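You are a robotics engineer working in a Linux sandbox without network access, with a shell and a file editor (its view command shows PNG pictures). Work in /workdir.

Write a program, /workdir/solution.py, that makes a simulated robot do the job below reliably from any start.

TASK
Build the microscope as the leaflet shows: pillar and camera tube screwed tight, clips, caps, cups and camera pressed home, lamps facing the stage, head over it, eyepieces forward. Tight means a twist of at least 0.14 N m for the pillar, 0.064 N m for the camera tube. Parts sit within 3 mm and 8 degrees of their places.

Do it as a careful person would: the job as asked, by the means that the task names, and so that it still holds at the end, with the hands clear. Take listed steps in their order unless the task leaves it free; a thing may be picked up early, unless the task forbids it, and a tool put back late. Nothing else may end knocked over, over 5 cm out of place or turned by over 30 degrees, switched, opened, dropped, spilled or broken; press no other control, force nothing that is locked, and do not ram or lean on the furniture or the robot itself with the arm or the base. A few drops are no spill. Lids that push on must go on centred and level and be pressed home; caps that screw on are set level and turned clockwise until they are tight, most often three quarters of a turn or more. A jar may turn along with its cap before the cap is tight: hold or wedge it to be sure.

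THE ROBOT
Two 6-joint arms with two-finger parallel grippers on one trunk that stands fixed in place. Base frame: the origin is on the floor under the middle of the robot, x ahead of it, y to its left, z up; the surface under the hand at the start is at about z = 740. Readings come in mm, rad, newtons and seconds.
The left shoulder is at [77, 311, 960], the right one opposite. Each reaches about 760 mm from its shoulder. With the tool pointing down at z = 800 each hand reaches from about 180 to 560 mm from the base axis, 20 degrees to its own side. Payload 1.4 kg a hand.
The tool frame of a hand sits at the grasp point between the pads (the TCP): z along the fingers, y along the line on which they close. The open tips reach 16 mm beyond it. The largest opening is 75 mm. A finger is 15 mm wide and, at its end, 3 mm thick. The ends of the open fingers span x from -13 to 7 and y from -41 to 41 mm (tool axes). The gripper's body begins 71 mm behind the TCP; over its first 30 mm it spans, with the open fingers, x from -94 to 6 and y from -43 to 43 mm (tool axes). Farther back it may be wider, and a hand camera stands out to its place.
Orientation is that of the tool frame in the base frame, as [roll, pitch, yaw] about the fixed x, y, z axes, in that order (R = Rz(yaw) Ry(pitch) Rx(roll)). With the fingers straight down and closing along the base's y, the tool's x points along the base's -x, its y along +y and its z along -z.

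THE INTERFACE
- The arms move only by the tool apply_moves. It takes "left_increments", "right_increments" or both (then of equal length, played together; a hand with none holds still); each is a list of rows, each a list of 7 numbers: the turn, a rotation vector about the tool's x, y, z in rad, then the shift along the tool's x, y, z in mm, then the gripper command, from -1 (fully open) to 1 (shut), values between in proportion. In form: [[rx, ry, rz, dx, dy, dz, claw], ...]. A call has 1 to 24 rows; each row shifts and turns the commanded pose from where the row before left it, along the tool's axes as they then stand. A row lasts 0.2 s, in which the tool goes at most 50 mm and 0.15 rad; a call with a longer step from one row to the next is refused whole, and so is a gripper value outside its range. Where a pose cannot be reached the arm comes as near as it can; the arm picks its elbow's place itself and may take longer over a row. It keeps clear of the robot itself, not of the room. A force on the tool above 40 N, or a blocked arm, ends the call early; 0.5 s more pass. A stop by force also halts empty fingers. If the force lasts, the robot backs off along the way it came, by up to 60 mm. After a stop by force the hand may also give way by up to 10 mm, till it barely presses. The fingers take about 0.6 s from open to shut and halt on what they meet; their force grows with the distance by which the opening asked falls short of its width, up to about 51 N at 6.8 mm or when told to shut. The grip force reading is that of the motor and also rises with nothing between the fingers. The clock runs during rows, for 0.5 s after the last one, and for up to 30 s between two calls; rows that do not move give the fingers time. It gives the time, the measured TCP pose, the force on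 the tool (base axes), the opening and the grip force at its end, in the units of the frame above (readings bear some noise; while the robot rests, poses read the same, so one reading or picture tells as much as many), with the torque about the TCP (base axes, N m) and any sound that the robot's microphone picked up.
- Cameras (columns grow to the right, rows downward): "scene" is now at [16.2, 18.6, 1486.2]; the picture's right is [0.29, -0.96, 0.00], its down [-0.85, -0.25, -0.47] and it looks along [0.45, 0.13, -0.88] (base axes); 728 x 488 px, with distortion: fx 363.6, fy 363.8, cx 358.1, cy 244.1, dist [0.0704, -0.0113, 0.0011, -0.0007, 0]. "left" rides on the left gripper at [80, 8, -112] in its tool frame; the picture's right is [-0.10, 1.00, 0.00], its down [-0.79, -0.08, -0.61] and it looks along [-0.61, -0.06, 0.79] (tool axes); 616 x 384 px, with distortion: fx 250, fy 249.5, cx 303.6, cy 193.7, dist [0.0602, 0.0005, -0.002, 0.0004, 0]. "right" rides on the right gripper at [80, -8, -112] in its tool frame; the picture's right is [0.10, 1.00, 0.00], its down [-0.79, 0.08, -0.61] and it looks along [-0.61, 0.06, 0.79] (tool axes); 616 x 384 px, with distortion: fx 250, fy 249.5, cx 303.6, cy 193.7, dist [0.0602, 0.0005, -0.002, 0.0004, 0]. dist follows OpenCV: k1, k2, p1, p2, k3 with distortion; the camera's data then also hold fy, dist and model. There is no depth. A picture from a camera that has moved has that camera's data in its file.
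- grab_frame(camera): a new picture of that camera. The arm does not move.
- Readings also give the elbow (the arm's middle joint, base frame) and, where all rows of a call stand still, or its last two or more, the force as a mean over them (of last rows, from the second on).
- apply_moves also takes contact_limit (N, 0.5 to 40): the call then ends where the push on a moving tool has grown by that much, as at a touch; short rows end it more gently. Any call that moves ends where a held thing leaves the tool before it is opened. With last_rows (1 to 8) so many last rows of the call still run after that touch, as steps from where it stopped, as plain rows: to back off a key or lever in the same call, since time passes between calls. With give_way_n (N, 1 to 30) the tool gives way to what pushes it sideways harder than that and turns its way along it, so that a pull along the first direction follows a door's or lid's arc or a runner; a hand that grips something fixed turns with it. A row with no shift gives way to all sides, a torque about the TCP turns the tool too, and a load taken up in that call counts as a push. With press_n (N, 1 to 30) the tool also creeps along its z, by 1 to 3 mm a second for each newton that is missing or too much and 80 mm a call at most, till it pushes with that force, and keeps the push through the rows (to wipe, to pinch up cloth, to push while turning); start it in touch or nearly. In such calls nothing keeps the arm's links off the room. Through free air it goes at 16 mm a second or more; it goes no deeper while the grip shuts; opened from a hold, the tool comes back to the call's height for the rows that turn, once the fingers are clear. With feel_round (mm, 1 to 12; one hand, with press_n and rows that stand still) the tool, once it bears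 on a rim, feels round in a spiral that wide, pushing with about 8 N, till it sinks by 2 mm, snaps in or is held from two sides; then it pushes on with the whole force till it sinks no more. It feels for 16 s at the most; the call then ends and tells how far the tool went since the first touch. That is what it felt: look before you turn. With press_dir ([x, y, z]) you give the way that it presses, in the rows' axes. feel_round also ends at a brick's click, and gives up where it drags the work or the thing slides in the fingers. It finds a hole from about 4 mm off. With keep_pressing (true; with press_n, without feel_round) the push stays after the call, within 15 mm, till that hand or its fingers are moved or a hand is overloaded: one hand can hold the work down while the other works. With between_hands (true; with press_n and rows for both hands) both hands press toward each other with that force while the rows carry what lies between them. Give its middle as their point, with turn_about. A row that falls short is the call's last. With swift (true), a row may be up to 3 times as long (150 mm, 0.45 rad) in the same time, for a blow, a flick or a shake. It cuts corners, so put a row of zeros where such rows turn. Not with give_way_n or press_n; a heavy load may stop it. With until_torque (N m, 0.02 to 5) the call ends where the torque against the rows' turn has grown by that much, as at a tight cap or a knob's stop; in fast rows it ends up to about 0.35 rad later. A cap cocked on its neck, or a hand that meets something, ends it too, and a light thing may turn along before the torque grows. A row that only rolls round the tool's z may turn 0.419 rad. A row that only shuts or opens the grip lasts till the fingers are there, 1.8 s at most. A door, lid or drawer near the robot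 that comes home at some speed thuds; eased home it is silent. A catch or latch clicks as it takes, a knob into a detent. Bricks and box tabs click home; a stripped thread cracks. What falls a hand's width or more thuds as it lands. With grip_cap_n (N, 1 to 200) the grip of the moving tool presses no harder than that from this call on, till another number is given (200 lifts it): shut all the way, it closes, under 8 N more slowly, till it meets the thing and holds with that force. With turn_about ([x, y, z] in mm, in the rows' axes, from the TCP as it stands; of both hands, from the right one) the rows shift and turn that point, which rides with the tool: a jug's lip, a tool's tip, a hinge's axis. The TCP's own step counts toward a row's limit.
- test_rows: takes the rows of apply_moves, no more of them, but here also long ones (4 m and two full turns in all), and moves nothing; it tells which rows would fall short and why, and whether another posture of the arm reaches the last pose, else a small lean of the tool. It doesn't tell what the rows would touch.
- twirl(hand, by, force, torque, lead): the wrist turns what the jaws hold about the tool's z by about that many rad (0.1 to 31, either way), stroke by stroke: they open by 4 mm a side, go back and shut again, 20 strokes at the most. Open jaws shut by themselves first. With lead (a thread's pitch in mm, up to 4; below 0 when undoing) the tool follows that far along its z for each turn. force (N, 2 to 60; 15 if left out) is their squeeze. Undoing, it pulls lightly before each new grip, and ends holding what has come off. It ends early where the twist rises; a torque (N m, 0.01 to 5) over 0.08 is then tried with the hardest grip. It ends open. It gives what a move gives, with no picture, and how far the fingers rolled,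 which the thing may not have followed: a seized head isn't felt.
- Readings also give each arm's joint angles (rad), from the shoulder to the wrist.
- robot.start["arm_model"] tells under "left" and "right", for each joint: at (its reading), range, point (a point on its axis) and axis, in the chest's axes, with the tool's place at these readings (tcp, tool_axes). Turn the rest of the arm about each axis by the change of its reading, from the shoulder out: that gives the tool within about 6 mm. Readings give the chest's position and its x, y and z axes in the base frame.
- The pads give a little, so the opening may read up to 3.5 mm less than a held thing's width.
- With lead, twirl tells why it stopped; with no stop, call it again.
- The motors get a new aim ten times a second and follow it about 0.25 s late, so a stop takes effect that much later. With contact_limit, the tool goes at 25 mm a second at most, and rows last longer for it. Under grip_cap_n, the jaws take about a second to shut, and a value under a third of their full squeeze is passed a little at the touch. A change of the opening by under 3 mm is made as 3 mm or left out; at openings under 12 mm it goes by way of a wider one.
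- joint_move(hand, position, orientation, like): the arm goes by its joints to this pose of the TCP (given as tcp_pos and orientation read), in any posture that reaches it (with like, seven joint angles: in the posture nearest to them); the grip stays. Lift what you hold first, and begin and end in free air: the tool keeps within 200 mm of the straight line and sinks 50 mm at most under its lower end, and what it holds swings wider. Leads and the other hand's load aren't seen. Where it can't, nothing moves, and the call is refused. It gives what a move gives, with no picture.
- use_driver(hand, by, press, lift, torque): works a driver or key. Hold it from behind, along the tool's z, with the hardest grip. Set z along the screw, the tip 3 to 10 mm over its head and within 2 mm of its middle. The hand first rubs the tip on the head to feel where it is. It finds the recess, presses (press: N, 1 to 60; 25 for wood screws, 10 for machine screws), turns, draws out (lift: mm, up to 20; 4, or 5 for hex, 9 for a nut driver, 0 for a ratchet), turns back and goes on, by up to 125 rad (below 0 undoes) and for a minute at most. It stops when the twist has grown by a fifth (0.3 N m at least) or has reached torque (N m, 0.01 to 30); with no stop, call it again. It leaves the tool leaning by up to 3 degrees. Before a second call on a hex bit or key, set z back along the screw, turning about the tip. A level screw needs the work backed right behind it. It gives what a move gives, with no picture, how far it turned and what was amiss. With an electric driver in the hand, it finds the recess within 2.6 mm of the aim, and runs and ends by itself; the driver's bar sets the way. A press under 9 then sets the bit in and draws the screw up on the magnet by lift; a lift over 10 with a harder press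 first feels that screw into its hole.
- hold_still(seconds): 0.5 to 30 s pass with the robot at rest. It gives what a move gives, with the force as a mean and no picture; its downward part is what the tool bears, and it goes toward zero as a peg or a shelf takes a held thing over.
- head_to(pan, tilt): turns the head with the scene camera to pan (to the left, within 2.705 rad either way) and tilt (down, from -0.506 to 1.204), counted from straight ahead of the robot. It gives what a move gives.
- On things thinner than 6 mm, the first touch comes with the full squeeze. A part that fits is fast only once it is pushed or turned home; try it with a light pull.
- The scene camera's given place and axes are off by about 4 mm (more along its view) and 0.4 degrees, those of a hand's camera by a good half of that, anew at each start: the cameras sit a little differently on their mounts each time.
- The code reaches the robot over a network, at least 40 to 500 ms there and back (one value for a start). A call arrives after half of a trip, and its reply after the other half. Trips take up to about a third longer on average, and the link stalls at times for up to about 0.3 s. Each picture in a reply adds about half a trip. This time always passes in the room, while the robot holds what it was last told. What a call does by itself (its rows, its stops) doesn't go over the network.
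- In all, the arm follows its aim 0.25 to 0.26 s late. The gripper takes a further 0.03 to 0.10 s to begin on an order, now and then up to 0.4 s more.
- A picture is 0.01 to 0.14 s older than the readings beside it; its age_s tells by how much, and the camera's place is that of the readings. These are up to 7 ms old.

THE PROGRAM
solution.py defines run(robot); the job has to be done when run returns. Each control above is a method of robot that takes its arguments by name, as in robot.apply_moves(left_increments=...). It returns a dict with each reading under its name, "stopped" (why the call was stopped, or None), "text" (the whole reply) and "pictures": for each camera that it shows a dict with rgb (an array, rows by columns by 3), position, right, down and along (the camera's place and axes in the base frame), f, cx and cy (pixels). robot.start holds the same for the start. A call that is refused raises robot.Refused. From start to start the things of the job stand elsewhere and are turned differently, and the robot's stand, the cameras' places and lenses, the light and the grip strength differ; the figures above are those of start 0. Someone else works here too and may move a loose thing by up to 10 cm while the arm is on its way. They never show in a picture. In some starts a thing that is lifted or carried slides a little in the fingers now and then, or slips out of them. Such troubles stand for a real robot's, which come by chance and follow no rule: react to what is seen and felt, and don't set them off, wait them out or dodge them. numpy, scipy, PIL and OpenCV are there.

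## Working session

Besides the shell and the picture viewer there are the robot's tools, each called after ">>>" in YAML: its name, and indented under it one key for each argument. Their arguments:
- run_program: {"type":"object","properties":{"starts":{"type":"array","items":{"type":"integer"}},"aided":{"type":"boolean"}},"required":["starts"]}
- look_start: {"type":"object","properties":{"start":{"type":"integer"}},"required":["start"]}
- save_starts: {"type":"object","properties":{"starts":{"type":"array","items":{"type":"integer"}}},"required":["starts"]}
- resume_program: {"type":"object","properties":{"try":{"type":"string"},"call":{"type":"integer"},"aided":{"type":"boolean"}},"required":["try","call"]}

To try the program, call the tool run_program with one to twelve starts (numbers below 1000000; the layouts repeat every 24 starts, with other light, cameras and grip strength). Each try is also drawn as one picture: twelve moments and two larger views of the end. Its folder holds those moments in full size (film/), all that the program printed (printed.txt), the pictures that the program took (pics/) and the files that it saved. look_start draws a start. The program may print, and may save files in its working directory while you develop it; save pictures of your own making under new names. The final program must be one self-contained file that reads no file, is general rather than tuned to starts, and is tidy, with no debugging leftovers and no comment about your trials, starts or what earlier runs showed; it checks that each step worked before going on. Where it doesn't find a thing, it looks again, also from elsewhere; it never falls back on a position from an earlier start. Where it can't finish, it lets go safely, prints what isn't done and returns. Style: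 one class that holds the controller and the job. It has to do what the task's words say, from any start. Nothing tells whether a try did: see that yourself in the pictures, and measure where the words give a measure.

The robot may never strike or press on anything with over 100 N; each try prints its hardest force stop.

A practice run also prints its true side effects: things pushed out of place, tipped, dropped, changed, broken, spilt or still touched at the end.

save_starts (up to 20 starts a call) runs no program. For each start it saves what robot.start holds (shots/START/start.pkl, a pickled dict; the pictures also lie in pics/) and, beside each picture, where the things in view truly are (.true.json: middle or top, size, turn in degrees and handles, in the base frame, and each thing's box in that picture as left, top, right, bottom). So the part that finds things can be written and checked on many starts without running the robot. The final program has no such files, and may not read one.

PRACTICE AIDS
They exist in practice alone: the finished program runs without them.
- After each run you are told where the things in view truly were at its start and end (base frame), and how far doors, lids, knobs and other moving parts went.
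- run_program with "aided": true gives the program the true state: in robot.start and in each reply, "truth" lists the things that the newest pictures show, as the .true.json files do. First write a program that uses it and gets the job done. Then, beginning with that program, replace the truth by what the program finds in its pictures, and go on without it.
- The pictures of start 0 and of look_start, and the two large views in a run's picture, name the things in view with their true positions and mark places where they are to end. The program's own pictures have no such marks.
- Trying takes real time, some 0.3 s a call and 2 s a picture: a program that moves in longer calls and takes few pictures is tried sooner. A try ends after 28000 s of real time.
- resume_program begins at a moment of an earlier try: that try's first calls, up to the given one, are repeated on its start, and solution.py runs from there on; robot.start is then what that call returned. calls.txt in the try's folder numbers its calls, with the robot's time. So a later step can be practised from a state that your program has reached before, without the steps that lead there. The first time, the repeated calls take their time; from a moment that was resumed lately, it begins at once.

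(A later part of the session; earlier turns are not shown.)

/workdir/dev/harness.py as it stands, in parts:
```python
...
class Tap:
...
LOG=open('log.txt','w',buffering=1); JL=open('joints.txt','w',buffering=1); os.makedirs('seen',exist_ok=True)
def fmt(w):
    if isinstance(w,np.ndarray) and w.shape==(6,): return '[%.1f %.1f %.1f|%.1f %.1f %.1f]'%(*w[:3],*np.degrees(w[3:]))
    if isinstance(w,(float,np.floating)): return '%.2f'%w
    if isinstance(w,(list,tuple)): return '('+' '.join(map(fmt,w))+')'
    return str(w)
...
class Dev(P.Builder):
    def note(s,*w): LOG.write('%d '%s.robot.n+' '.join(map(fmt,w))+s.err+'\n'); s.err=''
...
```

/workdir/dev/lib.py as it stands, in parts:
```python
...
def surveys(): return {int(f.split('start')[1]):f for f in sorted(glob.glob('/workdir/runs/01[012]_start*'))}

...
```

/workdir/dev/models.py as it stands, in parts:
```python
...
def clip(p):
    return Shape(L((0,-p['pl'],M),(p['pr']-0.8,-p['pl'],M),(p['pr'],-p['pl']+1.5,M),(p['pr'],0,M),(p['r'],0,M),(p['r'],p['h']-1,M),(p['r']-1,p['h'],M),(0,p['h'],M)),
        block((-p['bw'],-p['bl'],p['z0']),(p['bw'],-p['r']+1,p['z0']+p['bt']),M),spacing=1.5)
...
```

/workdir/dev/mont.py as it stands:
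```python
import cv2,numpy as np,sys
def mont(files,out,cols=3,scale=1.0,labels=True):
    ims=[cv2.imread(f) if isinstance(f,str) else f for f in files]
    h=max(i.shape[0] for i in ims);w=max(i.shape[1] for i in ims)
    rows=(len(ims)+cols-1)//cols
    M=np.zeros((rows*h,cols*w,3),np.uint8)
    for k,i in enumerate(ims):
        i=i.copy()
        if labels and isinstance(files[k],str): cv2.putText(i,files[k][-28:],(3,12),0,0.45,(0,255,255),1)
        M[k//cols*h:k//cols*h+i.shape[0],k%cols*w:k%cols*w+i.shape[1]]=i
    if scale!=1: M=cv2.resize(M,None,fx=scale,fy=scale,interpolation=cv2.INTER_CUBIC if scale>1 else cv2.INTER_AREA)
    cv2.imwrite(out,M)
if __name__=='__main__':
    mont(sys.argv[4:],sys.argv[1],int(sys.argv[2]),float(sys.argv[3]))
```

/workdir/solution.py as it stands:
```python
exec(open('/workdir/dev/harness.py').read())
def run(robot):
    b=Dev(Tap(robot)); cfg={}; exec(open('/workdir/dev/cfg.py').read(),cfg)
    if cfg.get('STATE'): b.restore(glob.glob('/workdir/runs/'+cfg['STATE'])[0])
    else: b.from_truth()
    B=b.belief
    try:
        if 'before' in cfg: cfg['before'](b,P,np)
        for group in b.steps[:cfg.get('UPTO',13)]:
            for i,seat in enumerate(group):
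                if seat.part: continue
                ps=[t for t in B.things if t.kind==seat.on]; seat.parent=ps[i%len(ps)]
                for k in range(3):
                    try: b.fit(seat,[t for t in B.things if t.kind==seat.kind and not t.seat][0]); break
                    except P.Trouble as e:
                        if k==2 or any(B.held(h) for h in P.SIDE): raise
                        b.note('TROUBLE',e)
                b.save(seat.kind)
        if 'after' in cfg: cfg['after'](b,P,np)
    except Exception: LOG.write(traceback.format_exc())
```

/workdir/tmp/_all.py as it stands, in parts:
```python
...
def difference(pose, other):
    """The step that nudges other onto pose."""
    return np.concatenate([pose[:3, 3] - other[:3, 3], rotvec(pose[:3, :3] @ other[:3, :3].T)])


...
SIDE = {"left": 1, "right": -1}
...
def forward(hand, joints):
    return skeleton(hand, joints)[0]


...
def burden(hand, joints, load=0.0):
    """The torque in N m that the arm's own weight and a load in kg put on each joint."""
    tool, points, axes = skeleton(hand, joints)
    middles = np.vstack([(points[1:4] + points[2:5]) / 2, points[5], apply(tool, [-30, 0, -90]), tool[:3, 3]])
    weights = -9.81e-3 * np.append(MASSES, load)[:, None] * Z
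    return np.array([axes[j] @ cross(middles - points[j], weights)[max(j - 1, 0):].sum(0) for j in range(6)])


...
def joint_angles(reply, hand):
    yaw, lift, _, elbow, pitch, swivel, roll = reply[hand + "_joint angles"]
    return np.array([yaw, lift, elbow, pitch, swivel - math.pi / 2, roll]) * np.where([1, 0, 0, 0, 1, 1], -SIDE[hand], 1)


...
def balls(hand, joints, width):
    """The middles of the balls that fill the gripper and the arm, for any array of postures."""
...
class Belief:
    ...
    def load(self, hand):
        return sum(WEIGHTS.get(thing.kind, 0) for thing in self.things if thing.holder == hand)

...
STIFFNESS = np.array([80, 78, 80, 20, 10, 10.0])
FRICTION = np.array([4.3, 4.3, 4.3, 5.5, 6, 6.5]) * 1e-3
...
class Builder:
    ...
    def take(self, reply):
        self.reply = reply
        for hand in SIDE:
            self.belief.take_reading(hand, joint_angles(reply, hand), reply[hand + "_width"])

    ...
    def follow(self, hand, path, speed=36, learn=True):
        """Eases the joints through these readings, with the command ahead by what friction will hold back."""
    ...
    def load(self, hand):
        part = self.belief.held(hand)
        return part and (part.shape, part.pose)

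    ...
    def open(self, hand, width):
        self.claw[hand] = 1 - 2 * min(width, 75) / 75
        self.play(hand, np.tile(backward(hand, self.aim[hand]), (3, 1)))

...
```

>>> resume_program:
  try: "021_start0"
  call: 522
  aided: true

```text
start 0: the program ran to its end; ended at 953 s after 7 calls; force stops 0; side effects: none; picture: runs/022_start0/film.png
truly, at the start (base frame, mm): microscope base middle [455.0, 130.0, 760.0], turned -91.0 degrees; blue filter middle [314.0, 537.0, 755.0], turned -90.0 degrees; stage plate middle [314.0, 457.0, 756.0], turned -90.0 degrees; spot lamp middle [461.0, 598.0, 748.0], turned 132.0 degrees; spot lamp middle [235.0, 143.0, 748.0], turned -15.0 degrees; spacer sleeve middle [605.0, 297.0, 775.0], turned -25.0 degrees; focus arm middle [490.0, 438.0, 763.0], turned -2.0 degrees; microscope head middle [485.0, -49.0, 809.0], turned 69.0 degrees; eyepiece middle [302.0, 34.0, 763.0], turned 71.0 degrees; eyepiece middle [384.0, -10.0, 763.0], turned -113.0 degrees; stage clip middle [406.0, 409.0, 745.0], turned 124.0 degrees; stage clip middle [226.0, 595.0, 745.0], turned 94.0 degrees; pillar middle [528.0, -152.0, 824.0], turned -92.0 degrees; pillar cap middle [332.0, -241.0, 748.0], turned 20.0 degrees; camera tube middle [488.0, -306.0, 755.0], turned -148.0 degrees; microscope camera middle [364.0, -180.0, 758.0], turned 8.0 degrees
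truly, at the end (base frame, mm): microscope base middle [455.0, 131.0, 760.0], turned -91.0 degrees; stage plate middle [425.0, 131.0, 761.0], turned 130.0 degrees; spot lamp middle [450.0, 236.0, 747.0], turned -74.0 degrees; spot lamp middle [482.0, 47.0, 764.0], turned 64.0 degrees; spacer sleeve middle [605.0, 297.0, 775.0], turned -25.0 degrees; focus arm middle [490.0, 438.0, 763.0], turned -2.0 degrees; microscope head middle [484.0, -49.0, 809.0], turned 69.0 degrees; eyepiece middle [302.0, 34.0, 763.0], turned 71.0 degrees; eyepiece middle [384.0, -10.0, 763.0], turned -113.0 degrees; stage clip middle [456.0, 166.0, 765.0], turned -144.0 degrees; stage clip middle [453.0, 119.0, 766.0], turned -131.0 degrees; pillar middle [530.0, 129.0, 855.0], turned -91.0 degrees; pillar cap middle [332.0, -241.0, 748.0], turned 20.0 degrees; camera tube middle [488.0, -306.0, 755.0], turned -148.0 degrees; microscope camera middle [364.0, -180.0, 758.0], turned 8.0 degrees; eye cup middle [426.0, -227.0, 747.0], turned 99.0 degrees
```

```bash
cd /workdir; cat runs/022_start0/log.txt | cut -c1-170 | tail -30
```

```text
522 stroke left -140.74 30.00 [  0.  -0. 100.]
525 look far 0.60 ~[ 0.2  1.6 -2.1] tilt 1/0
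527 look near 0.61 ~[ 0.4  1.8 -2.6] tilt 1/0
528 grasp miss [3.1 1.0 1.2|-0.0 -0.4 -0.2]
Traceback (most recent call last):
  File "solution.py", line 19, in run
    if 'after' in cfg: cfg['after'](b,P,np)
                       ~~~~~~~~~~~~^^^^^^^^
  File "<string>", line 8, in after
  File "/workdir/runs/022_start0/prog.py", line 1580, in grasp
    raise Trouble(f"something is in the way at the {part.kind}")
prog.Trouble: something is in the way at the pillar
```

View /workdir/runs/022_start0/film.png

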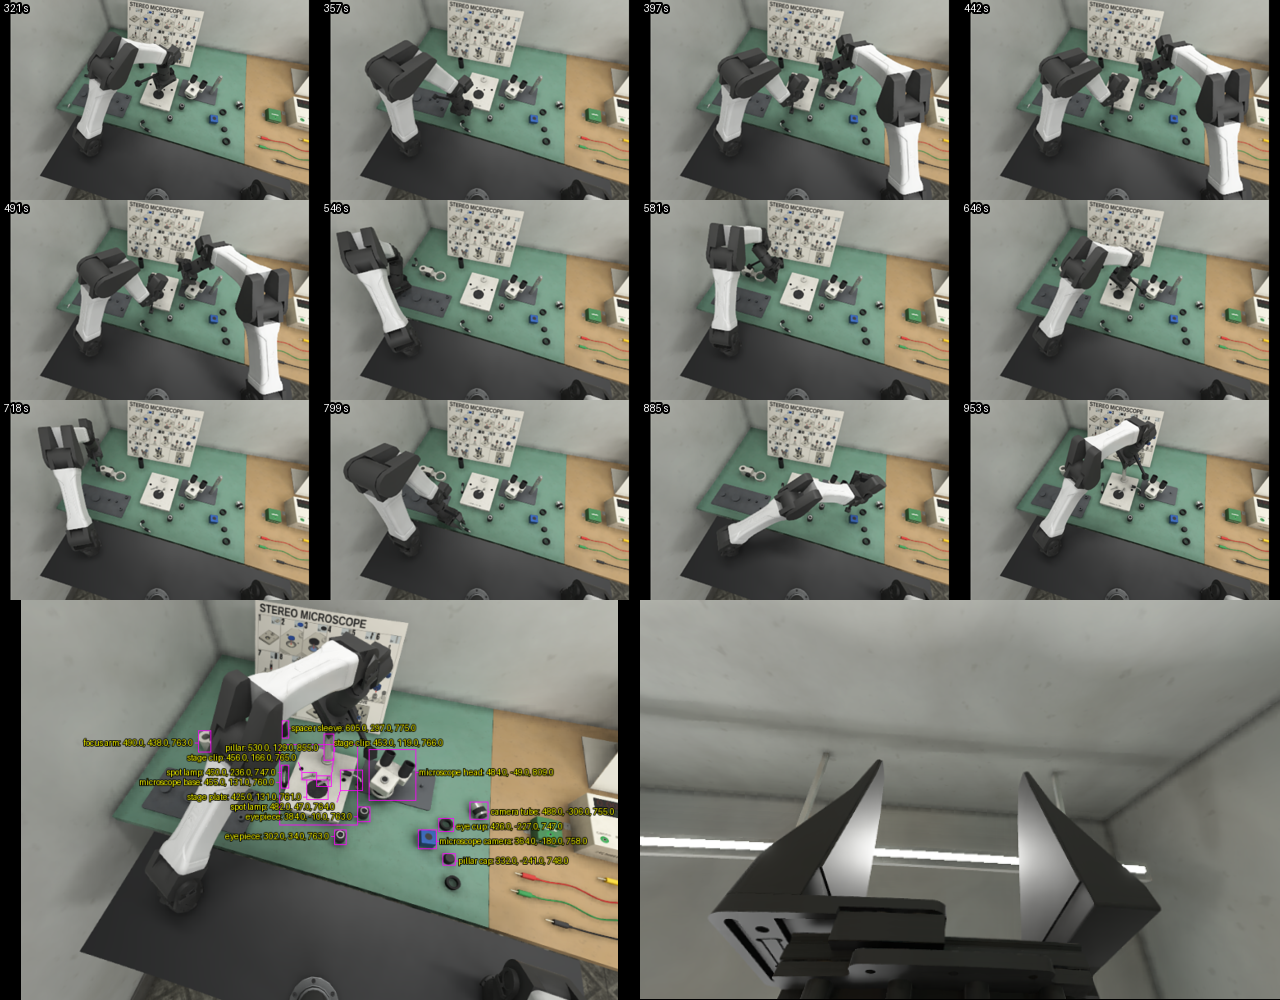

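```bash
cd /workdir; ls runs/021_start0/film runs/022_start0/film | tr '\n' ' '; cd dev; S=400 C=3 python show.py 021_start0 '519:base*.9!' '522:base*.9!' '512:base*.9!'; cp ../tmp/m.png ../tmp/m1.png; S=400 C=3 python show.py 022_start0 '525:base*.9!' '527:base*.9!'; python -c "
import cv2,numpy as np
a=cv2.imread('../tmp/m1.png');b=cv2.imread('../tmp/m.png');o=np.zeros((a.shape[0]+b.shape[0],a.shape[1],3),np.uint8);o[:a.shape[0]]=a;o[a.shape[0]:,:b.shape[1]]=b;cv2.imwrite('../tmp/m.png',o)"; tail -3 ../runs/021_start0/calls.txt | cut -c1-200; sed -n '520,525p' ../runs/022_start0/calls.txt | cut -c1-200;  sed -n '520,523p' ../runs/021_start0/calls.txt | cut -c1-200
```

```text
runs/021_start0/film: 00_0s.png 01_34s.png 02_82s.png 03_114s.png 04_162s.png 05_228s.png 06_321s.png 07_442s.png 08_612s.png 09_717s.png 10_840s.png 11_938s.png  runs/022_start0/film: 00_321s.png 01_357s.png 02_397s.png 03_442s.png 04_491s.png 05_546s.png 06_581s.png 07_646s.png 08_718s.png 09_799s.png 10_885s.png 11_953s.png 520 935.3 s apply_moves
521 938.0 s apply_moves
522 938.1 s grab_frame
520 936.4 s apply_moves
521 939.1 s apply_moves
522 939.2 s grab_frame
523 940.8 s apply_moves
524 945.6 s apply_moves
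525 945.8 s grab_frame
520 935.3 s apply_moves
521 938.0 s apply_moves
522 938.1 s grab_frame
```

View /workdir/tmp/m.png

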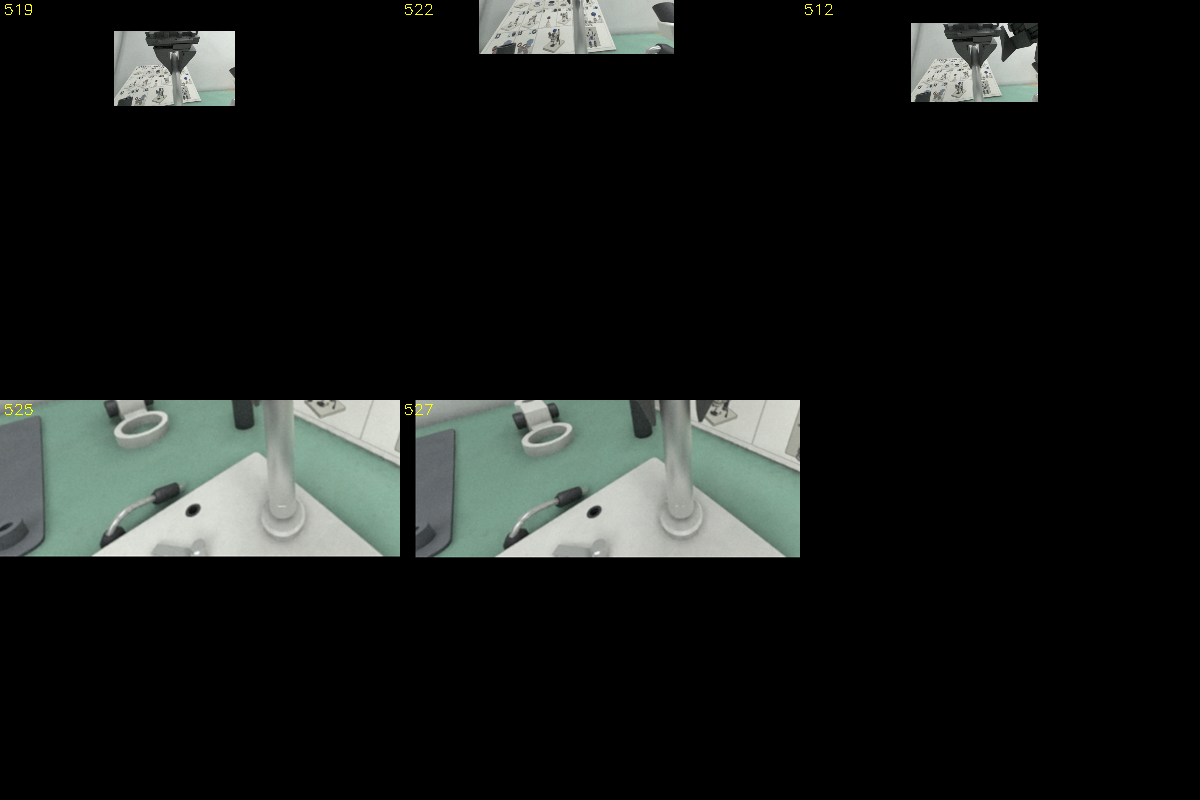

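```bash
cd /workdir; cat runs/022_start0/joints.txt; cd dev; S=400 C=3 python show.py 022_start0 '525:pillar' '527:pillar' '527:pillar!'
```

```text
523 l lag [ -3. -17.  11.  19.  -9.  -5.] fr [ 7. 12.  9. 10.  8.  8.] tcp [499.9 128.9 893.1] w 29.2
524 l lag [  8.  29. -31.  16.   9.  10.] fr [ 7. 16. 10.  5.  9.  8.] tcp [517.8 108.8 905. ] w 29.2
526 l lag [ 6. 10. 16. -1. 11.  3.] fr [ 7. 18. 11.  3.  9.  8.] tcp [525.84 122.07 881.67] w 29.2
528 l lag [ 5. 10. -8. 13.  9.  7.] fr [ 7. 18. 12.  3.  9.  8.] tcp [525.92 126.23 870.29] w 29.2
529 l lag [ -7. -18.  -6.  10. -11.  -5.] fr [ 7. 18. 12.  3.  9.  8.] tcp [518.99 113.21 902.1 ] w 29.2
```

View /workdir/tmp/m.png

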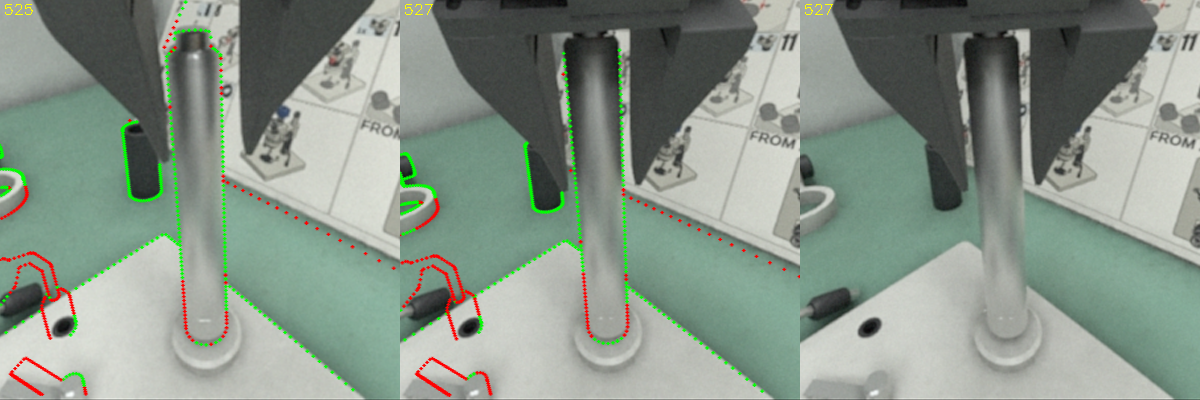

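```bash
cd /workdir; awk 'NR%5==0' runs/021_start0/joints.txt | cut -c1-110 | head -70
```

```text
162 l lag [ 5. 15.  0. -7.  6.  8.] fr [ 7. 14.  9.  8.  7.  8.] tcp [422.47 402.8  761.  ] w 24.8
169 l lag [ -9.  14.  -0.   2.   5. -15.] fr [ 7. 11.  9.  6.  7.  8.] tcp [284.25 204.11 782.15] w 9.4
175 l lag [  6.  -8. -10.  16.   6.   9.] fr [ 7. 11.  8.  6.  7.  9.] tcp [288.8  210.08 793.57] w 25.6
183 l lag [ 12.  15.  27. -34.  11.   9.] fr [ 7. 15.  6.  9.  9.  8.] tcp [285.37 194.73 759.21] w 25.2
192 l lag [ -6.  12.   5.  -9. -11.   7.] fr [ 7. 14.  7. 10.  8.  8.] tcp [452.34 150.72 795.7 ] w 9.7
199 l lag [ 1. 20.  1. 11.  0. -0.] fr [ 7. 14.  7. 11.  7.  8.] tcp [454.91 149.62 789.93] w 9.7
204 l lag [ -3. -16.   2.   2.  -2.  -0.] fr [ 7. 14.  7. 11.  7.  8.] tcp [455.71 148.65 790.95] w 9.7
209 l lag [-1. 19.  1.  9. -5. -2.] fr [ 7. 14.  7. 11.  7.  8.] tcp [453.86 147.88 790.17] w 9.7
214 l lag [ 3. -1.  3. 16.  3. -0.] fr [ 7. 14.  7. 11.  7.  8.] tcp [454.87 148.41 789.66] w 9.7
219 l lag [  2. -11. -10.   6.  -7.  -4.] fr [ 7. 14.  7. 11.  7.  8.] tcp [454.6  150.53 791.41] w 9.7
224 l lag [-3.  9. -3.  4. -7. -0.] fr [ 7. 14.  7. 11.  7.  8.] tcp [457.94 146.72 795.42] w 9.7
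229 l lag [-2. 28.  1. 21.  0. -0.] fr [ 7. 14.  7. 11.  7.  8.] tcp [456.84 147.96 789.57] w 9.7
234 l lag [ 4. 22. -3.  5.  5.  2.] fr [ 7. 14.  7. 11.  7.  8.] tcp [453.97 151.07 790.05] w 9.7
239 l lag [-5. -0. -5. 33. -3. -7.] fr [ 7. 14.  7. 11.  7.  8.] tcp [455.88 150.96 790.07] w 9.7
244 l lag [ 0. -4. -9. -6. -2. -1.] fr [ 7. 14.  7. 11.  7.  8.] tcp [457.5  150.34 796.63] w 9.7
249 l lag [-2. -2. -8. -5.  1. -0.] fr [ 7. 14.  7. 11.  7.  8.] tcp [455.97 149.07 795.47] w 9.7
254 l lag [-1. 16. -3. 15. -2. -5.] fr [ 7. 14.  7. 11.  7.  8.] tcp [455.04 151.76 789.7 ] w 9.7
259 l lag [-4.  1. -4. 22.  0. -5.] fr [ 7. 14.  7. 11.  7.  8.] tcp [454.93 151.41 790.43] w 9.7
264 l lag [ -5.  -5. -13.  -9.  -1.   2.] fr [ 7. 14.  7. 11.  7.  8.] tcp [453.74 148.42 793.11] w 9.7
269 l lag [ -5.  -3. -10.   1.   4.  -7.] fr [ 7. 14.  7. 11.  7.  8.] tcp [453.45 149.09 793.04] w 9.7
274 l lag [-2. 17. -7. 11. -7. -2.] fr [ 7. 14.  7. 11.  7.  8.] tcp [451.57 151.34 787.23] w 9.7
282 l lag [  1.  69.  18. 148.  60.  -9.] fr [7. 8. 4. 9. 9. 8.] tcp [452.93 151.26 783.98] w 9.7
289 l lag [ -3. -10.  -3.  16.  -1.  -7.] fr [ 7. 13.  7. 11.  7.  8.] tcp [421.71 152.26 798.38] w 45.7
297 l lag [  6.  16.   9.  -7. -10.  -3.] fr [ 7. 16.  7.  8.  8.  8.] tcp [260.03 572.01 785.76] w 45.7
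304 l lag [ 20.  37.  24. -48.  -6.  11.] fr [ 7. 16.  7.  8.  8.  8.] tcp [241.4  578.14 758.24] w 45.4
313 l lag [ 3. 14.  0. -9. 15.  4.] fr [ 6. 18.  9.  7. 11.  8.] tcp [468.28 123.88 795.15] w 9.4
320 l lag [ -5. -23.  19. -18.  -7. -10.] fr [ 6. 19.  9.  7. 11.  8.] tcp [471.38 122.05 789.35] w 9.4
328 l lag [  4.  42.  24. -30. -68.  -4.] fr [ 6. 16.  8.  6. 10.  8.] tcp [469.52 121.29 781.4 ] w 9.4
334 l lag [  2.   6.  11. -15.   5. -13.] fr [ 6. 19.  9.  8. 10.  8.] tcp [469.75 122.61 780.21] w 18.4
342 l lag [ -8.  13.  10.  -6. -10.  -9.] fr [ 7. 17.  9.  4.  7.  9.] tcp [462.71 107.47 787.96] w 25.2
347 l lag [ 1. 12. -8.  8.  8. -0.] fr [ 7. 17.  9.  4.  7.  9.] tcp [464.24 109.92 784.24] w 25.2
352 l lag [ 2. -7. -6.  5. -4.  0.] fr [ 7. 17.  9.  4.  7.  9.] tcp [467.68 107.11 816.73] w 9.4
363 l lag [-3.  9.  3. -3. -5. -4.] fr [ 6. 15.  9.  7.  8.  8.] tcp [464.55 110.87 796.81] w 9.4
368 l lag [ -1. -18.  10.  -7.  -4.  -4.] fr [ 6. 15.  9.  7.  8.  8.] tcp [468.91 109.32 799.63] w 9.4
373 l lag [ 2. 16. 14.  1. -1.  3.] fr [ 6. 14.  8.  6.  7.  8.] tcp [465.03 110.01 788.05] w 9.4
382 l lag [  8. -18.   2.   4.   6.  12.] fr [ 6. 15.  9.  7.  7.  8.] tcp [463.39 115.   821.8 ] w 18.4
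391 l lag [ 9.  7. 16. -8. -7. 18.] fr [ 7. 15.  6.  8.  7.  7.] tcp [551.34 579.38 762.94] w 18.4
398 l lag [ 1. 21. 13. -5. 17. -3.] fr [ 7. 15.  5.  6. 12.  7.] tcp [479.35 205.23 830.38] w 4.3
407 l lag [ 4. 11.  3. -9. 11.  2.] fr [ 6. 16.  7.  5. 12.  6.] tcp [476.3  205.79 812.68] w 4.3
412 l lag [ 2.  9.  8. -6. 12. -7.] fr [ 6. 16.  7.  5. 12.  6.] tcp [478.65 206.39 815.7 ] w 4.3
417 l lag [-4. 22. -1. -3. -6. -5.] fr [ 6. 16.  7.  5. 12.  6.] tcp [477.41 207.17 811.68] w 4.3
425 r lag [23. -7. -5.  7. 22. -1.] fr [6. 4. 6. 6. 9. 8.] tcp [ 286.51 -302.41 1406.06] w 74.9
431 l lag [  3.  -9.  -9.   2. -14.   2.] fr [ 6. 16.  7.  6. 12.  6.] tcp [471.1  235.58 820.61] w 11.5
439 l lag [  2.  -4. -13.  11. -11.   2.] fr [ 7. 10.  3.  3. 11.  7.] tcp [220.16 159.71 795.04] w 28.4
446 l lag [-11.  23.   0. -15. -10. -12.] fr [ 7. 10.  3.  5. 11.  8.] tcp [217.5  141.33 760.84] w 28.4
453 l lag [ -2.  12. -13. -10. -10.  11.] fr [ 7. 13.  4.  8.  8.  8.] tcp [460.06  65.88 803.07] w 13.7
461 l lag [  4. -14. -16.  20.  -7.   9.] fr [ 7. 13.  6.  8.  9.  8.] tcp [461.6   68.53 790.98] w 13.7
466 l lag [ 2. 14. -5. 19. -4. -1.] fr [ 7. 13.  6.  8.  8.  8.] tcp [463.66  66.58 789.5 ] w 13.7
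473 l lag [ 2. 27. 17. 71. 17.  6.] fr [ 7. 11.  5.  5.  8.  8.] tcp [463.62  65.82 783.48] w 13.7
480 l lag [  7.  22. -21.  25.   7.  -5.] fr [ 7. 18.  8.  8. 10.  8.] tcp [ 490.87 -153.74  860.24] w 35.6
487 l lag [ 8. 16. -3. 10.  8.  0.] fr [ 7. 19. 11. 10.  9.  8.] tcp [ 525.77 -156.95  849.92] w 35.6
493 l lag [  6.  -3.   8. -11.   8.  10.] fr [ 7. 15. 10. 10.  8.  8.] tcp [528.   130.08 901.44] w 21.2
502 l lag [  3. -12.   5.   3.   4.   7.] fr [ 7. 13. 10. 10.  8.  8.] tcp [527.46 129.14 882.45] w 21.2
507 l lag [  1. -13.   5.  -9.  -8.  -4.] fr [ 7. 13. 10. 11.  8.  8.] tcp [528.25 129.22 883.84] w 21.2
515 l lag [-0. 40. 19. 10.  7. -6.] fr [ 7. 12.  9.  9.  8.  8.] tcp [530.15 129.15 878.25] w 21.2
521 l lag [ -5. -20.   9.  31. -12. -10.] fr [ 7. 12.  9. 10.  8.  8.] tcp [500.95 128.71 893.64] w 29.2
```

```bash
cd /workdir; cat dev/survey_run.py | sed -n 1,74p | cut -c1-220; cat dev/t25.py dev/t26.py | cut -c1-250
```

```text
import sys,os,time,pickle,glob,json
exec(''.join(open(f).read() for f in sorted(glob.glob('/workdir/src/[a-e]_*.py'))))
PARK=np.array([0,-0.7,1.6,0.3,0,0])
FR=np.array([4,11,9,7,6,6])*1e-3
def run(robot):
    np.set_printoptions(precision=1,suppress=True,linewidth=200)
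    log=[]; aim={h:tool_pose(robot.start,h) for h in SIDE}; q={h:backward(h,aim[h]) for h in SIDE}; st={}
    push={}; sag={h:np.zeros(6) for h in SIDE}; way={h:np.zeros(6) for h in SIDE}
    def take(r):
        st['r']=r
        for h in SIDE: q[h]=backward(h,tool_pose(r,h))
        return r
    def play(h,Q):
        for i in range(0,len(Q),24):
            rows=[]
            for G in forward(h,Q[i:i+24]):
                D=inverse(aim[h])@G; rows.append([*map(float,rotvec(D)),*map(float,D[:3,3]),-1.]); aim[h]=G
            r=take(robot.apply_moves(**{h+'_increments':rows}))
            if r['stopped'] or 'commanded' in r['text']: print('STOP',r['stopped'],r['text'][:300]); aim[h]=tool_pose(r,h); return False
        return True
    def glide(h,goal,dead=0.0015,gain=0.6):
        q0=q[h].copy(); d=goal-q0; P=forward(h,q0+np.linspace(0,1,21)[:,None]*d)
        S=20*max(max(np.linalg.norm(difference(a,b)[:3])/36,np.linalg.norm(difference(a,b)[3:])/0.11) for a,b in zip(P,P[1:]))
        n=int(np.ceil(max(S+4,min(2+8*np.sqrt(S),7)))) if S<3 else int(np.ceil(S+5)); t=np.arange(n)+1.
        v=np.minimum(1,np.minimum(t/3,((n+1-t)/5.)**1.6)); f=np.cumsum(v)/v.sum()
        w=np.sign(d)*(abs(d)>dead); lag0=backward(h,aim[h])-q0; lag=np.where(w!=0,sag[h]+FR*w,lag0-d)
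        push[h]=w; play(h,q0+f[:,None]*d+lag0+(lag-lag0)*np.minimum(1,t/2)[:,None])
        res=backward(h,aim[h])-q[h]-sag[h]-FR*w; sag[h]+=gain*res*(w!=0); way[h]=np.where(abs(q[h]-q0)>0.002,np.sign(q[h]-q0),way[h])
        e=difference(forward(h,q[h]),forward(h,goal)); log.append(dict(tag='move',h=h,q0=q0,goal=goal,q=q[h].copy(),aim=backward(h,aim[h]),w=w,n=n,e=e))
        return e
    def fine(h,goal,mode):
        q0=q[h].copy(); d=goal-q0; a0=backward(h,aim[h]); w=np.sign(d)*(abs(d)>0.0015)
        if mode==0: step=d; n=4
        elif mode in(1,3): step=(0.9*d+w*FR*1.2*(w!=push[h]))*(w!=0); n=4 if mode==1 else 12
        else: step=d; n=14
        t=(np.arange(n)+1.)/n; Q=a0+np.minimum(1,t*(3 if mode==2 else 1))[:,None]*step
        if mode==2: Q=Q+(np.array([0,1,0,-1]*4)[:n]*(1.15-t)*(t<0.99))[:,None]*FR*2.6*[1,1,-1,1,1,1]
        play(h,Q); push[h]=np.where(w!=0,w,push[h]); way[h]=np.where(abs(q[h]-q0)>0.002,np.sign(q[h]-q0),way[h])
        e=difference(forward(h,q[h]),forward(h,goal)); log.append(dict(tag='fine',mode=mode,h=h,q0=q0,goal=goal,q=q[h].copy(),aim=backward(h,aim[h]),a0=a0,w=w,n=n,e=e))
        return e
    def pic(c,tag):
        r=robot.grab_frame(camera=c); log.append(dict(tag=tag,cam=c,pic=r['pictures'][c],way={h:way[h].copy() for h in SIDE},r={k:v for k,v in st['r'].items() if k!='pictures'}))
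        return Picture(r['pictures'][c])
    take(robot.start)
    for h in SIDE: glide(h,PARK)
    p=pic('scene','scene')
    c=p.smooth; green=(c[...,1]>1.2*c[...,0])&(c[...,1]>1.06*c[...,2]); n,lab,stt,_=cv2.connectedComponentsWithStats(green.astype(np.uint8)); k=1+stt[1:,4].argmax()
    px=np.argwhere(lab==k)[::5,::-1]; R=p.rays(px)@p.read[:3,:3].T; W=p.read[:3,3]+R*((740-p.read[2,3])/R[:,2:])
    lo,hi=np.percentile(W[:,:2],[0.3,99.7],axis=0); pass
    S=int(os.getcwd().split('start')[-1])%24
    tr=[t for c in ('scene','left','right') for t in json.load(open(f'/workdir/shots/{S}/pics/000_{c}.true.json'))['things']]
    B=np.array([t for t in tr if t['name']=='microscope base'][0]['centre']); rng=np.random.default_rng(S)
    def ok(h,Q,m=45):
        b=balls(h,Q,75); 
        return ((b[...,2]-RADII>900)&(b[...,1]+RADII<hi[1]-m)&(b[...,0]+RADII<lo[0]+470+0.35*(b[...,2]-740)-m)&((b[...,0]-RADII>190)|(b[...,2]-RADII>1060)|(np.arange(len(RADII))>=len(BALLS)))&(SIDE[h]*b[...,1]-RADII>-190
    for h in SIDE:
        x0,x1=lo[0]+110,lo[0]+370; ys=(hi[1]-150,(hi[1]+B[1])/2-30) if h=='left' else (lo[1]+150,(lo[1]+B[1])/2+30)
        T=[B,B+[-60,30*SIDE[h],0],B+[30,40*SIDE[h],0],[x1,ys[1],740],[x1,ys[0],740],[x0,ys[0],740],[x0,ys[1],740],B+[-100,0,0]]; done=[]
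        for t in T:
            N=4000; el=rng.uniform(45,90,N)*DEG; az=rng.uniform(-np.pi,np.pi,N); d=rng.uniform(270,420,N)
            Rm=spin(2,az)@spin(1,np.pi/2+el)@spin(2,rng.uniform(-np.pi,np.pi,N)); cam=np.array(t)-d[:,None]*Rm[:,:,2]; Rt=Rm@spin(1,15*DEG)
            Q=backward(h,frames(cam-Rt@[80,0,-112],Rt)); k=np.flatnonzero(slack(Q)>0.15); k=k[ok(h,Q[k])]
            sc=-d[k]/150+(np.minimum(np.linalg.norm(Q[k,None]-np.array(done),axis=2).min(1),1.0) if done else 0)-0.15*np.linalg.norm(Q[k]-q[h],axis=1)
            for i in k[np.argsort(-sc)][:60]:
                if ok(h,q[h]+np.linspace(0.1,1,15)[:,None]*(Q[i]-q[h]),30).all():
                    es=[glide(h,Q[i])]
                    for it in range(5):
                        if len(done)%2==0: es.append(fine(h,Q[i],(len(done)//2+S)%4))
                    pic(h,'view'); done.append(Q[i]); break
            else: print(h,'no view',t)
        if not ok(h,q[h]+np.linspace(0.1,1,15)[:,None]*(PARK-q[h]),20).all(): print('park path?')
        glide(h,PARK)
    pic('scene','scene')
    pickle.dump(log,open('log.pkl','wb'))
from lib import *
import re
L=[e for f in surveys().values() for e in pickle.load(open(f+'/log.pkl','rb')) if e['tag']=='move']
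print(len(L))
for j in range(6):
    A=[];y=[]
    for e in L:
        if abs(e['goal'][j]-e['q0'][j])>0.03 and abs(e['aim'][j]-e['q'][j])<0.06:
            t=burden(e['h'],e['q'])[j]; w=e['w'][j]; A.append([1,t,w,w*abs(t)]); y.append(1e3*(e['aim'][j]-e['q'][j]))
    A=np.array(A);y=np.array(y); x=np.linalg.lstsq(A,y,rcond=None)[0]; print(j,x,'res',(y-A@x).std().round(1),'tau',np.percentile(A[:,1],[5,50,95]))
from show import *
name,p,B=seen(rundir('-'),106); sp=Space(B,'left'); T=B.pose('left')@frame(14*Z); q=sp.postures(T)
P=apply(sp.foot,balls('left',q,B.width['left'])); g=sp.gap(P[None],RADII)[0]
for i in np.argsort(g)[:14]: print(i,BALLS[i] if i<len(BALLS) else 'link',g[i].round(1),P[i])
arm=[t for t in B.things if t.kind=='arm'][0]; c=apply(inverse(T)@B.pose(arm),arm.shape.sparse); c=c[c[:,2]<-20]; print(c[np.argsort(np.linalg.norm(c-[-50,0,-60],axis=1))[:8]])
```

```bash
cd /workdir/dev; cat > t31.py <<'EOF'
from lib import *
res={j:[] for j in range(6)}
for s,f in surveys().items():
    L=[e for e in pickle.load(open(f+'/log.pkl','rb')) if e['tag']=='move']
    for h in SIDE:
      for j in range(6):
        A=[];y=[]
        for e in L:
            if e['h']==h and abs(e['goal'][j]-e['q0'][j])>0.03 and abs(e['aim'][j]-e['q'][j])<0.06:
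                t=burden(h,e['q'])[j]; w=e['w'][j]; A.append([1,t/STIFFNESS[j]*1e3,w*(FRICTION[j]+0.08*abs(t)/STIFFNESS[j])*1e3]); y.append(1e3*(e['aim'][j]-e['q'][j]))
        A=np.array(A);y=np.array(y); res[j].append((A,y))
for j in range(6):
    best=[]
    for s0 in (0.3,1,2,4):
     for s1 in (0.005,0.015,0.03,0.06):
      for s2 in (0.05,0.15,0.3):
       for sn in (1.5,2.2,3,4):
        AA=np.vstack([a for a,_ in res[j]]); yy=np.concatenate([y for _,y in res[j]]); m=np.linalg.solve(AA.T@AA+1e-3*np.eye(3),AA.T@yy); ll=0
        for A,y in res[j]:
            C=A@np.diag([s0,s1,s2])**2@A.T+sn**2*np.eye(len(y)); r=y-A@m; ll+=r@np.linalg.solve(C,r)+np.linalg.slogdet(C)[1]
        best.append((round(ll),s0,s1,s2,sn))
    print(j,m,sorted(best)[:2],'raw sd',(yy-AA@m).std().round(1))
EOF
OMP_NUM_THREADS=1 python t31.py
```

```text
0 [0.66 0.   1.01] [(3136, 4, 0.005, 0.3, 4), (3136, 4, 0.015, 0.3, 4)] raw sd 8.8
1 [ 0.78 -0.02  1.02] [(1813, 2, 0.005, 0.05, 4), (1814, 2, 0.015, 0.05, 4)] raw sd 4.7
2 [-1.92  0.02  0.8 ] [(2612, 0.3, 0.06, 0.3, 4), (2612, 1, 0.06, 0.3, 4)] raw sd 8.0
3 [-0.47  0.01  0.95] [(2003, 2, 0.005, 0.15, 4), (2004, 2, 0.015, 0.15, 4)] raw sd 5.6
4 [ 0.18 -0.05  1.02] [(2285, 4, 0.06, 0.3, 4), (2286, 4, 0.005, 0.3, 4)] raw sd 7.6
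5 [-0.05 -0.2   1.13] [(2046, 1, 0.005, 0.3, 4), (2046, 1, 0.015, 0.3, 4)] raw sd 5.1
```

```bash
cd /workdir/dev; cat > t32.py <<'EOF'
from lib import *
im=np.full((3*230,6*220,3),255,np.uint8); rng=np.random.default_rng(0)
for s,f in surveys().items():
    L=[e for e in pickle.load(open(f+'/log.pkl','rb')) if e['tag']=='move']
    for e in L:
      h=e['h']; col=(200,0,0) if h=='left' else (0,0,220)
      for j in range(6):
        d=e['goal'][j]-e['q0'][j]
        if abs(d)>0.03:
            t=burden(h,e['q'])[j]; w=e['w'][j]; r=1e3*(e['aim'][j]-e['q'][j]-w*(FRICTION[j]+0.08*abs(t)/STIFFNESS[j]))
            for k,(x,y) in enumerate(((e['q'][j]-(1.5 if j==2 else 0),r),(d/1.3,r),((s-12)/6.5+rng.uniform(-.04,.04),r*w))):
                cv2.circle(im,(int(220*j+110+x*50),int(230*k+115-np.clip(y,-36,36)*3)),1,col,-1)
for k in range(3):
    for v in(-10,0,10): cv2.line(im,(0,230*k+115+3*v),(1320,230*k+115+3*v),(170,170,170))
for j in range(6): cv2.line(im,(220*j,0),(220*j,690),(0,0,0))
cv2.imwrite('../tmp/m.png',im)
EOF
OMP_NUM_THREADS=1 python t32.py
```

```text
(no output)
```

View /workdir/tmp/m.png

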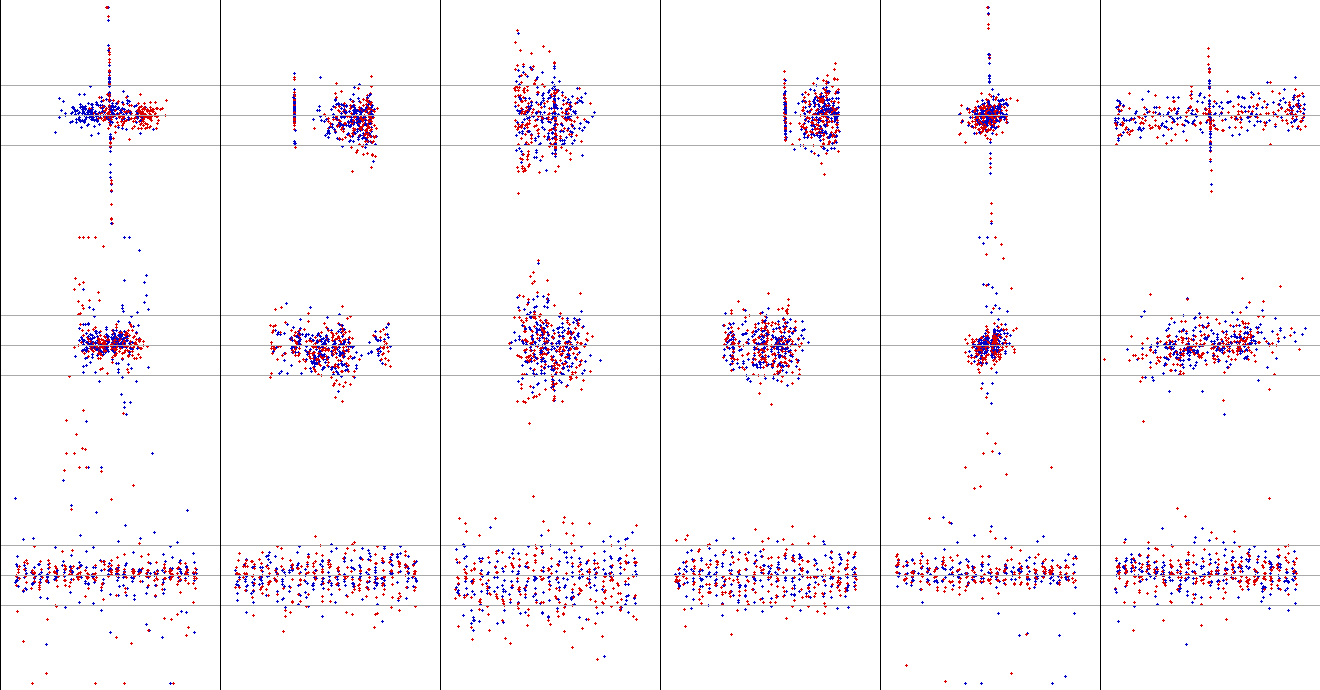

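```bash
cd /workdir; grep -n "joint_move" -r dev/*.py runs/*/solution.py | cut -c1-260 | head -5; cat > dev/sol_sync.py <<'EOF'
exec(open('/workdir/dev/harness.py').read())
def run(robot):
    b=Dev(Tap(robot)); B=b.belief; rng=np.random.default_rng(0); from scipy.spatial.transform import Rotation as Ro
    h='right'; out=[]
    b.follow(h,[P.PARK],learn=False)
    for phase in range(2):
        rng=np.random.default_rng(0)
        if phase:
            t=robot.start['clock']; a=b.aim[h]; q0=B.read[h].copy(); c0=b.reply['clock']
            b.take(b.robot.joint_move(hand=h,position=a[:3,3].tolist(),orientation=Ro.from_matrix(a[:3,:3]).as_euler('xyz').tolist(),like=list(b.reply[h+'_joint angles'])))
            b.note('sync',((B.read[h]-q0)*1e3).tolist(),b.reply['clock']-c0,b.reply['text'][:200].replace('\n',' | '))
        R=[]
        while len(R)<16:
            q=np.array([rng.uniform(-.3,.5),rng.uniform(0,.9),rng.uniform(.5,1.6),rng.uniform(0,1.3),rng.uniform(-.6,.6),rng.uniform(-1.5,1.5)])
            if (P.balls(h,q,75)[:,2]-P.RADII).min()<960 or P.balls(h,q,75)[:,0].max()>600: continue
            b.follow(h,[q],learn=False); R.append((B.read[h]-q)*1e3); e=P.difference(P.forward(h,B.read[h]),P.forward(h,q))
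            LOG.write('%s q3 %.2f %s\n'%(R[-1].round(),q[2],fmt(e)))
        b.note('mean',np.mean(R,0).tolist(),'sd',np.std(R,0).tolist())
EOF
cp dev/sol_sync.py solution.py
```

```text
runs/008_start2/solution.py:29:        r=robot.joint_move(hand=h,position=list(map(float,G[:3,3])),orientation=list(map(float,Rotation.from_matrix(G[:3,:3]).as_euler('xyz')))); cmd[h]=G; rec('jm',h,r); print(r['text']); return r
runs/008_start23/solution.py:29:        r=robot.joint_move(hand=h,position=list(map(float,G[:3,3])),orientation=list(map(float,Rotation.from_matrix(G[:3,:3]).as_euler('xyz')))); cmd[h]=G; rec('jm',h,r); print(r['text']); return r
```

>>> run_program:
  starts: [0]
  aided: true

```text
start 0: the program ran to its end; ended at 152 s after 37 calls; force stops 0; side effects: none; picture: runs/023_start0/film.png
truly, at the start (base frame, mm): microscope base middle [455.0, 130.0, 760.0], turned -91.0 degrees; blue filter middle [314.0, 537.0, 755.0], turned -90.0 degrees; stage plate middle [314.0, 457.0, 756.0], turned -90.0 degrees; spot lamp middle [461.0, 598.0, 748.0], turned 132.0 degrees; spot lamp middle [235.0, 143.0, 748.0], turned -15.0 degrees; spacer sleeve middle [605.0, 297.0, 775.0], turned -25.0 degrees; focus arm middle [490.0, 438.0, 763.0], turned -2.0 degrees; microscope head middle [485.0, -49.0, 809.0], turned 69.0 degrees; eyepiece middle [302.0, 34.0, 763.0], turned 71.0 degrees; eyepiece middle [384.0, -10.0, 763.0], turned -113.0 degrees; stage clip middle [406.0, 409.0, 745.0], turned 124.0 degrees; stage clip middle [226.0, 595.0, 745.0], turned 94.0 degrees; pillar middle [528.0, -152.0, 824.0], turned -92.0 degrees; pillar cap middle [332.0, -241.0, 748.0], turned 20.0 degrees; camera tube middle [488.0, -306.0, 755.0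], turned -148.0 degrees; microscope camera middle [364.0, -180.0, 758.0], turned 8.0 degrees
truly, at the end (base frame, mm): microscope base middle [455.0, 130.0, 760.0], turned -91.0 degrees; blue filter middle [314.0, 537.0, 755.0], turned -90.0 degrees; stage plate middle [314.0, 457.0, 756.0], turned -90.0 degrees; spot lamp middle [461.0, 598.0, 748.0], turned 132.0 degrees; spot lamp middle [235.0, 143.0, 748.0], turned -15.0 degrees; spacer sleeve middle [605.0, 297.0, 775.0], turned -25.0 degrees; focus arm middle [490.0, 438.0, 763.0], turned -2.0 degrees; microscope head middle [485.0, -49.0, 809.0], turned 69.0 degrees; eyepiece middle [302.0, 34.0, 763.0], turned 71.0 degrees; eyepiece middle [384.0, -10.0, 763.0], turned -113.0 degrees; stage clip middle [406.0, 409.0, 745.0], turned 124.0 degrees; stage clip middle [226.0, 595.0, 745.0], turned 94.0 degrees; pillar middle [528.0, -152.0, 824.0], turned -92.0 degrees; pillar cap middle [332.0, -241.0, 748.0], turned 20.0 degrees; camera tube middle [488.0, -306.0, 755.0], turned -148.0 degrees; microscope camera middle [364.0, -180.0, 758.0], turned 8.0 degrees
```

```bash
cd /workdir; cat $(ls -d runs/* | tail -1)/log.txt | cut -c1-250
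```

```text
[-4. -2.  1. -0. -3.  3.] q3 0.55 [-0.8 -1.1 0.6|0.0 -0.1 0.0]
[ 1. -2.  4.  4.  4. -0.] q3 1.30 [-0.7 -0.5 -1.8|-0.1 0.3 -0.2]
[ -1.  21. -42.  23.   2.  -2.] q3 0.53 [0.8 -0.9 0.8|-0.0 0.1 -0.2]
[ 0. -4.  0. 10. -1.  2.] q3 0.65 [-2.4 -0.2 -0.4|0.1 0.4 0.0]
[ 1. -4.  4.  4.  5.  2.] q3 0.93 [-1.5 -0.6 -0.3|-0.1 0.2 -0.2]
[ 1.  3.  5. -0. -2. -0.] q3 1.00 [0.8 0.7 -2.9|0.1 0.4 0.1]
[ -3.   8.   2. -10.  -6.  -1.] q3 0.60 [4.2 -0.1 -1.8|-0.1 -0.0 0.2]
[ -2.   1.   8. -12.  -6.  -0.] q3 1.33 [0.7 0.2 -2.1|0.3 -0.0 0.1]
[  2. -16.  14. -12.   2.   2.] q3 0.64 [-5.1 -1.7 4.6|0.4 -0.7 0.0]
[ 1.  1. 11.  1.  1.  1.] q3 1.11 [-0.7 -0.1 -4.7|-0.3 0.6 -0.0]
[-1. 10. -1.  7.  1. -6.] q3 0.59 [2.9 -1.7 -5.8|-0.1 0.9 -0.0]
[ 1. -1.  6. -4.  0.  2.] q3 1.45 [-0.3 0.5 -1.2|0.1 0.1 0.0]
[ 3. -4.  8. -7.  3.  3.] q3 0.88 [-0.2 0.9 -0.4|-0.0 -0.1 -0.1]
[ 2. -2. -9. -4.  3. -3.] q3 0.66 [-2.1 -0.2 5.5|0.1 -0.9 0.0]
[-4. -8.  8. -8.  3. -8.] q3 1.58 [-0.0 -2.0 0.6|-0.3 -0.7 -0.0]
[  1.  25. -45.  28.   4.   1.] q3 0.57 [1.4 -0.2 -0.8|0.0 0.5 -0.2]
19 mean (-0.07 1.54 -1.62 1.15 0.62 -0.34) sd (1.98 9.93 16.74 11.29 3.26 3.00)
20 sync (0.00 -11.00 29.00 -14.00 0.00 0.00) 0.90 clock: 79.4 | left_tcp_pos: [256.5, 467.2, 1009.7] | left_orientation: [3.126, -0.001, -3.136] | left_wrist_force: [0.2, -0.1, 0.8] | left_wrist_torque: [0.01, 0.01, 0.0] | left_width: 74.9 | left_gra
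[-1. -2. 14. -7. -1.  1.] q3 0.55 [2.8 0.5 -2.3|-0.1 0.2 0.0]
[-2.  3.  3.  1. -3.  3.] q3 1.30 [1.3 0.1 -2.9|0.0 0.4 0.0]
[  1.  13. -16.  -1.   1.  -2.] q3 0.53 [2.1 0.2 0.2|-0.1 -0.2 -0.0]
[ -3. -10.  25.  -9.  -6.  -2.] q3 0.65 [-0.3 -0.5 -3.2|-0.1 0.4 0.2]
[ 1. -0. -1.  5.  7. -3.] q3 0.93 [-0.5 -1.0 -0.6|-0.4 0.1 -0.1]
[-2. -4. 17. -7. -7. -0.] q3 1.00 [0.0 0.3 -3.3|0.2 0.3 0.2]
[ -3.  -1.  23. -14.  -4.  -5.] q3 0.60 [4.4 -0.6 -4.9|-0.3 0.4 0.1]
[ -2.  -0.  10. -12.  -2.  -0.] q3 1.33 [0.7 -0.5 -2.4|0.1 -0.0 -0.0]
[ 2. -2. -9.  0.  5.  2.] q3 0.64 [-3.2 -1.4 4.4|0.4 -0.5 -0.1]
[-1.  1. 13.  6. -3.  1.] q3 1.11 [-1.1 -0.8 -6.5|-0.4 1.0 0.0]
[ -1.  34. -52.  33.  -2.  -4.] q3 0.59 [3.5 -1.3 -3.5|0.0 0.8 0.1]
[-3.  6. -4.  3. -2. -2.] q3 1.45 [1.9 -0.7 -1.6|-0.2 0.2 -0.1]
[-4. -1.  6. -5.  1.  1.] q3 0.88 [1.2 -1.7 -1.2|-0.0 0.0 -0.3]
[ -5.  -7. -11.  -5.  -1.  -5.] q3 0.66 [-3.5 -3.5 8.6|0.2 -1.3 -0.1]
[ 0. -5.  8. -6. -1. -5.] q3 1.58 [-1.0 0.0 -0.3|-0.1 -0.3 0.2]
[  3.  18. -17.  16.   1.   3.] q3 0.57 [2.7 1.1 -5.2|0.3 1.0 0.1]
37 mean (-1.19 2.60 0.56 -0.22 -1.07 -1.15) sd (2.06 10.62 18.68 11.22 3.39 2.58)
```

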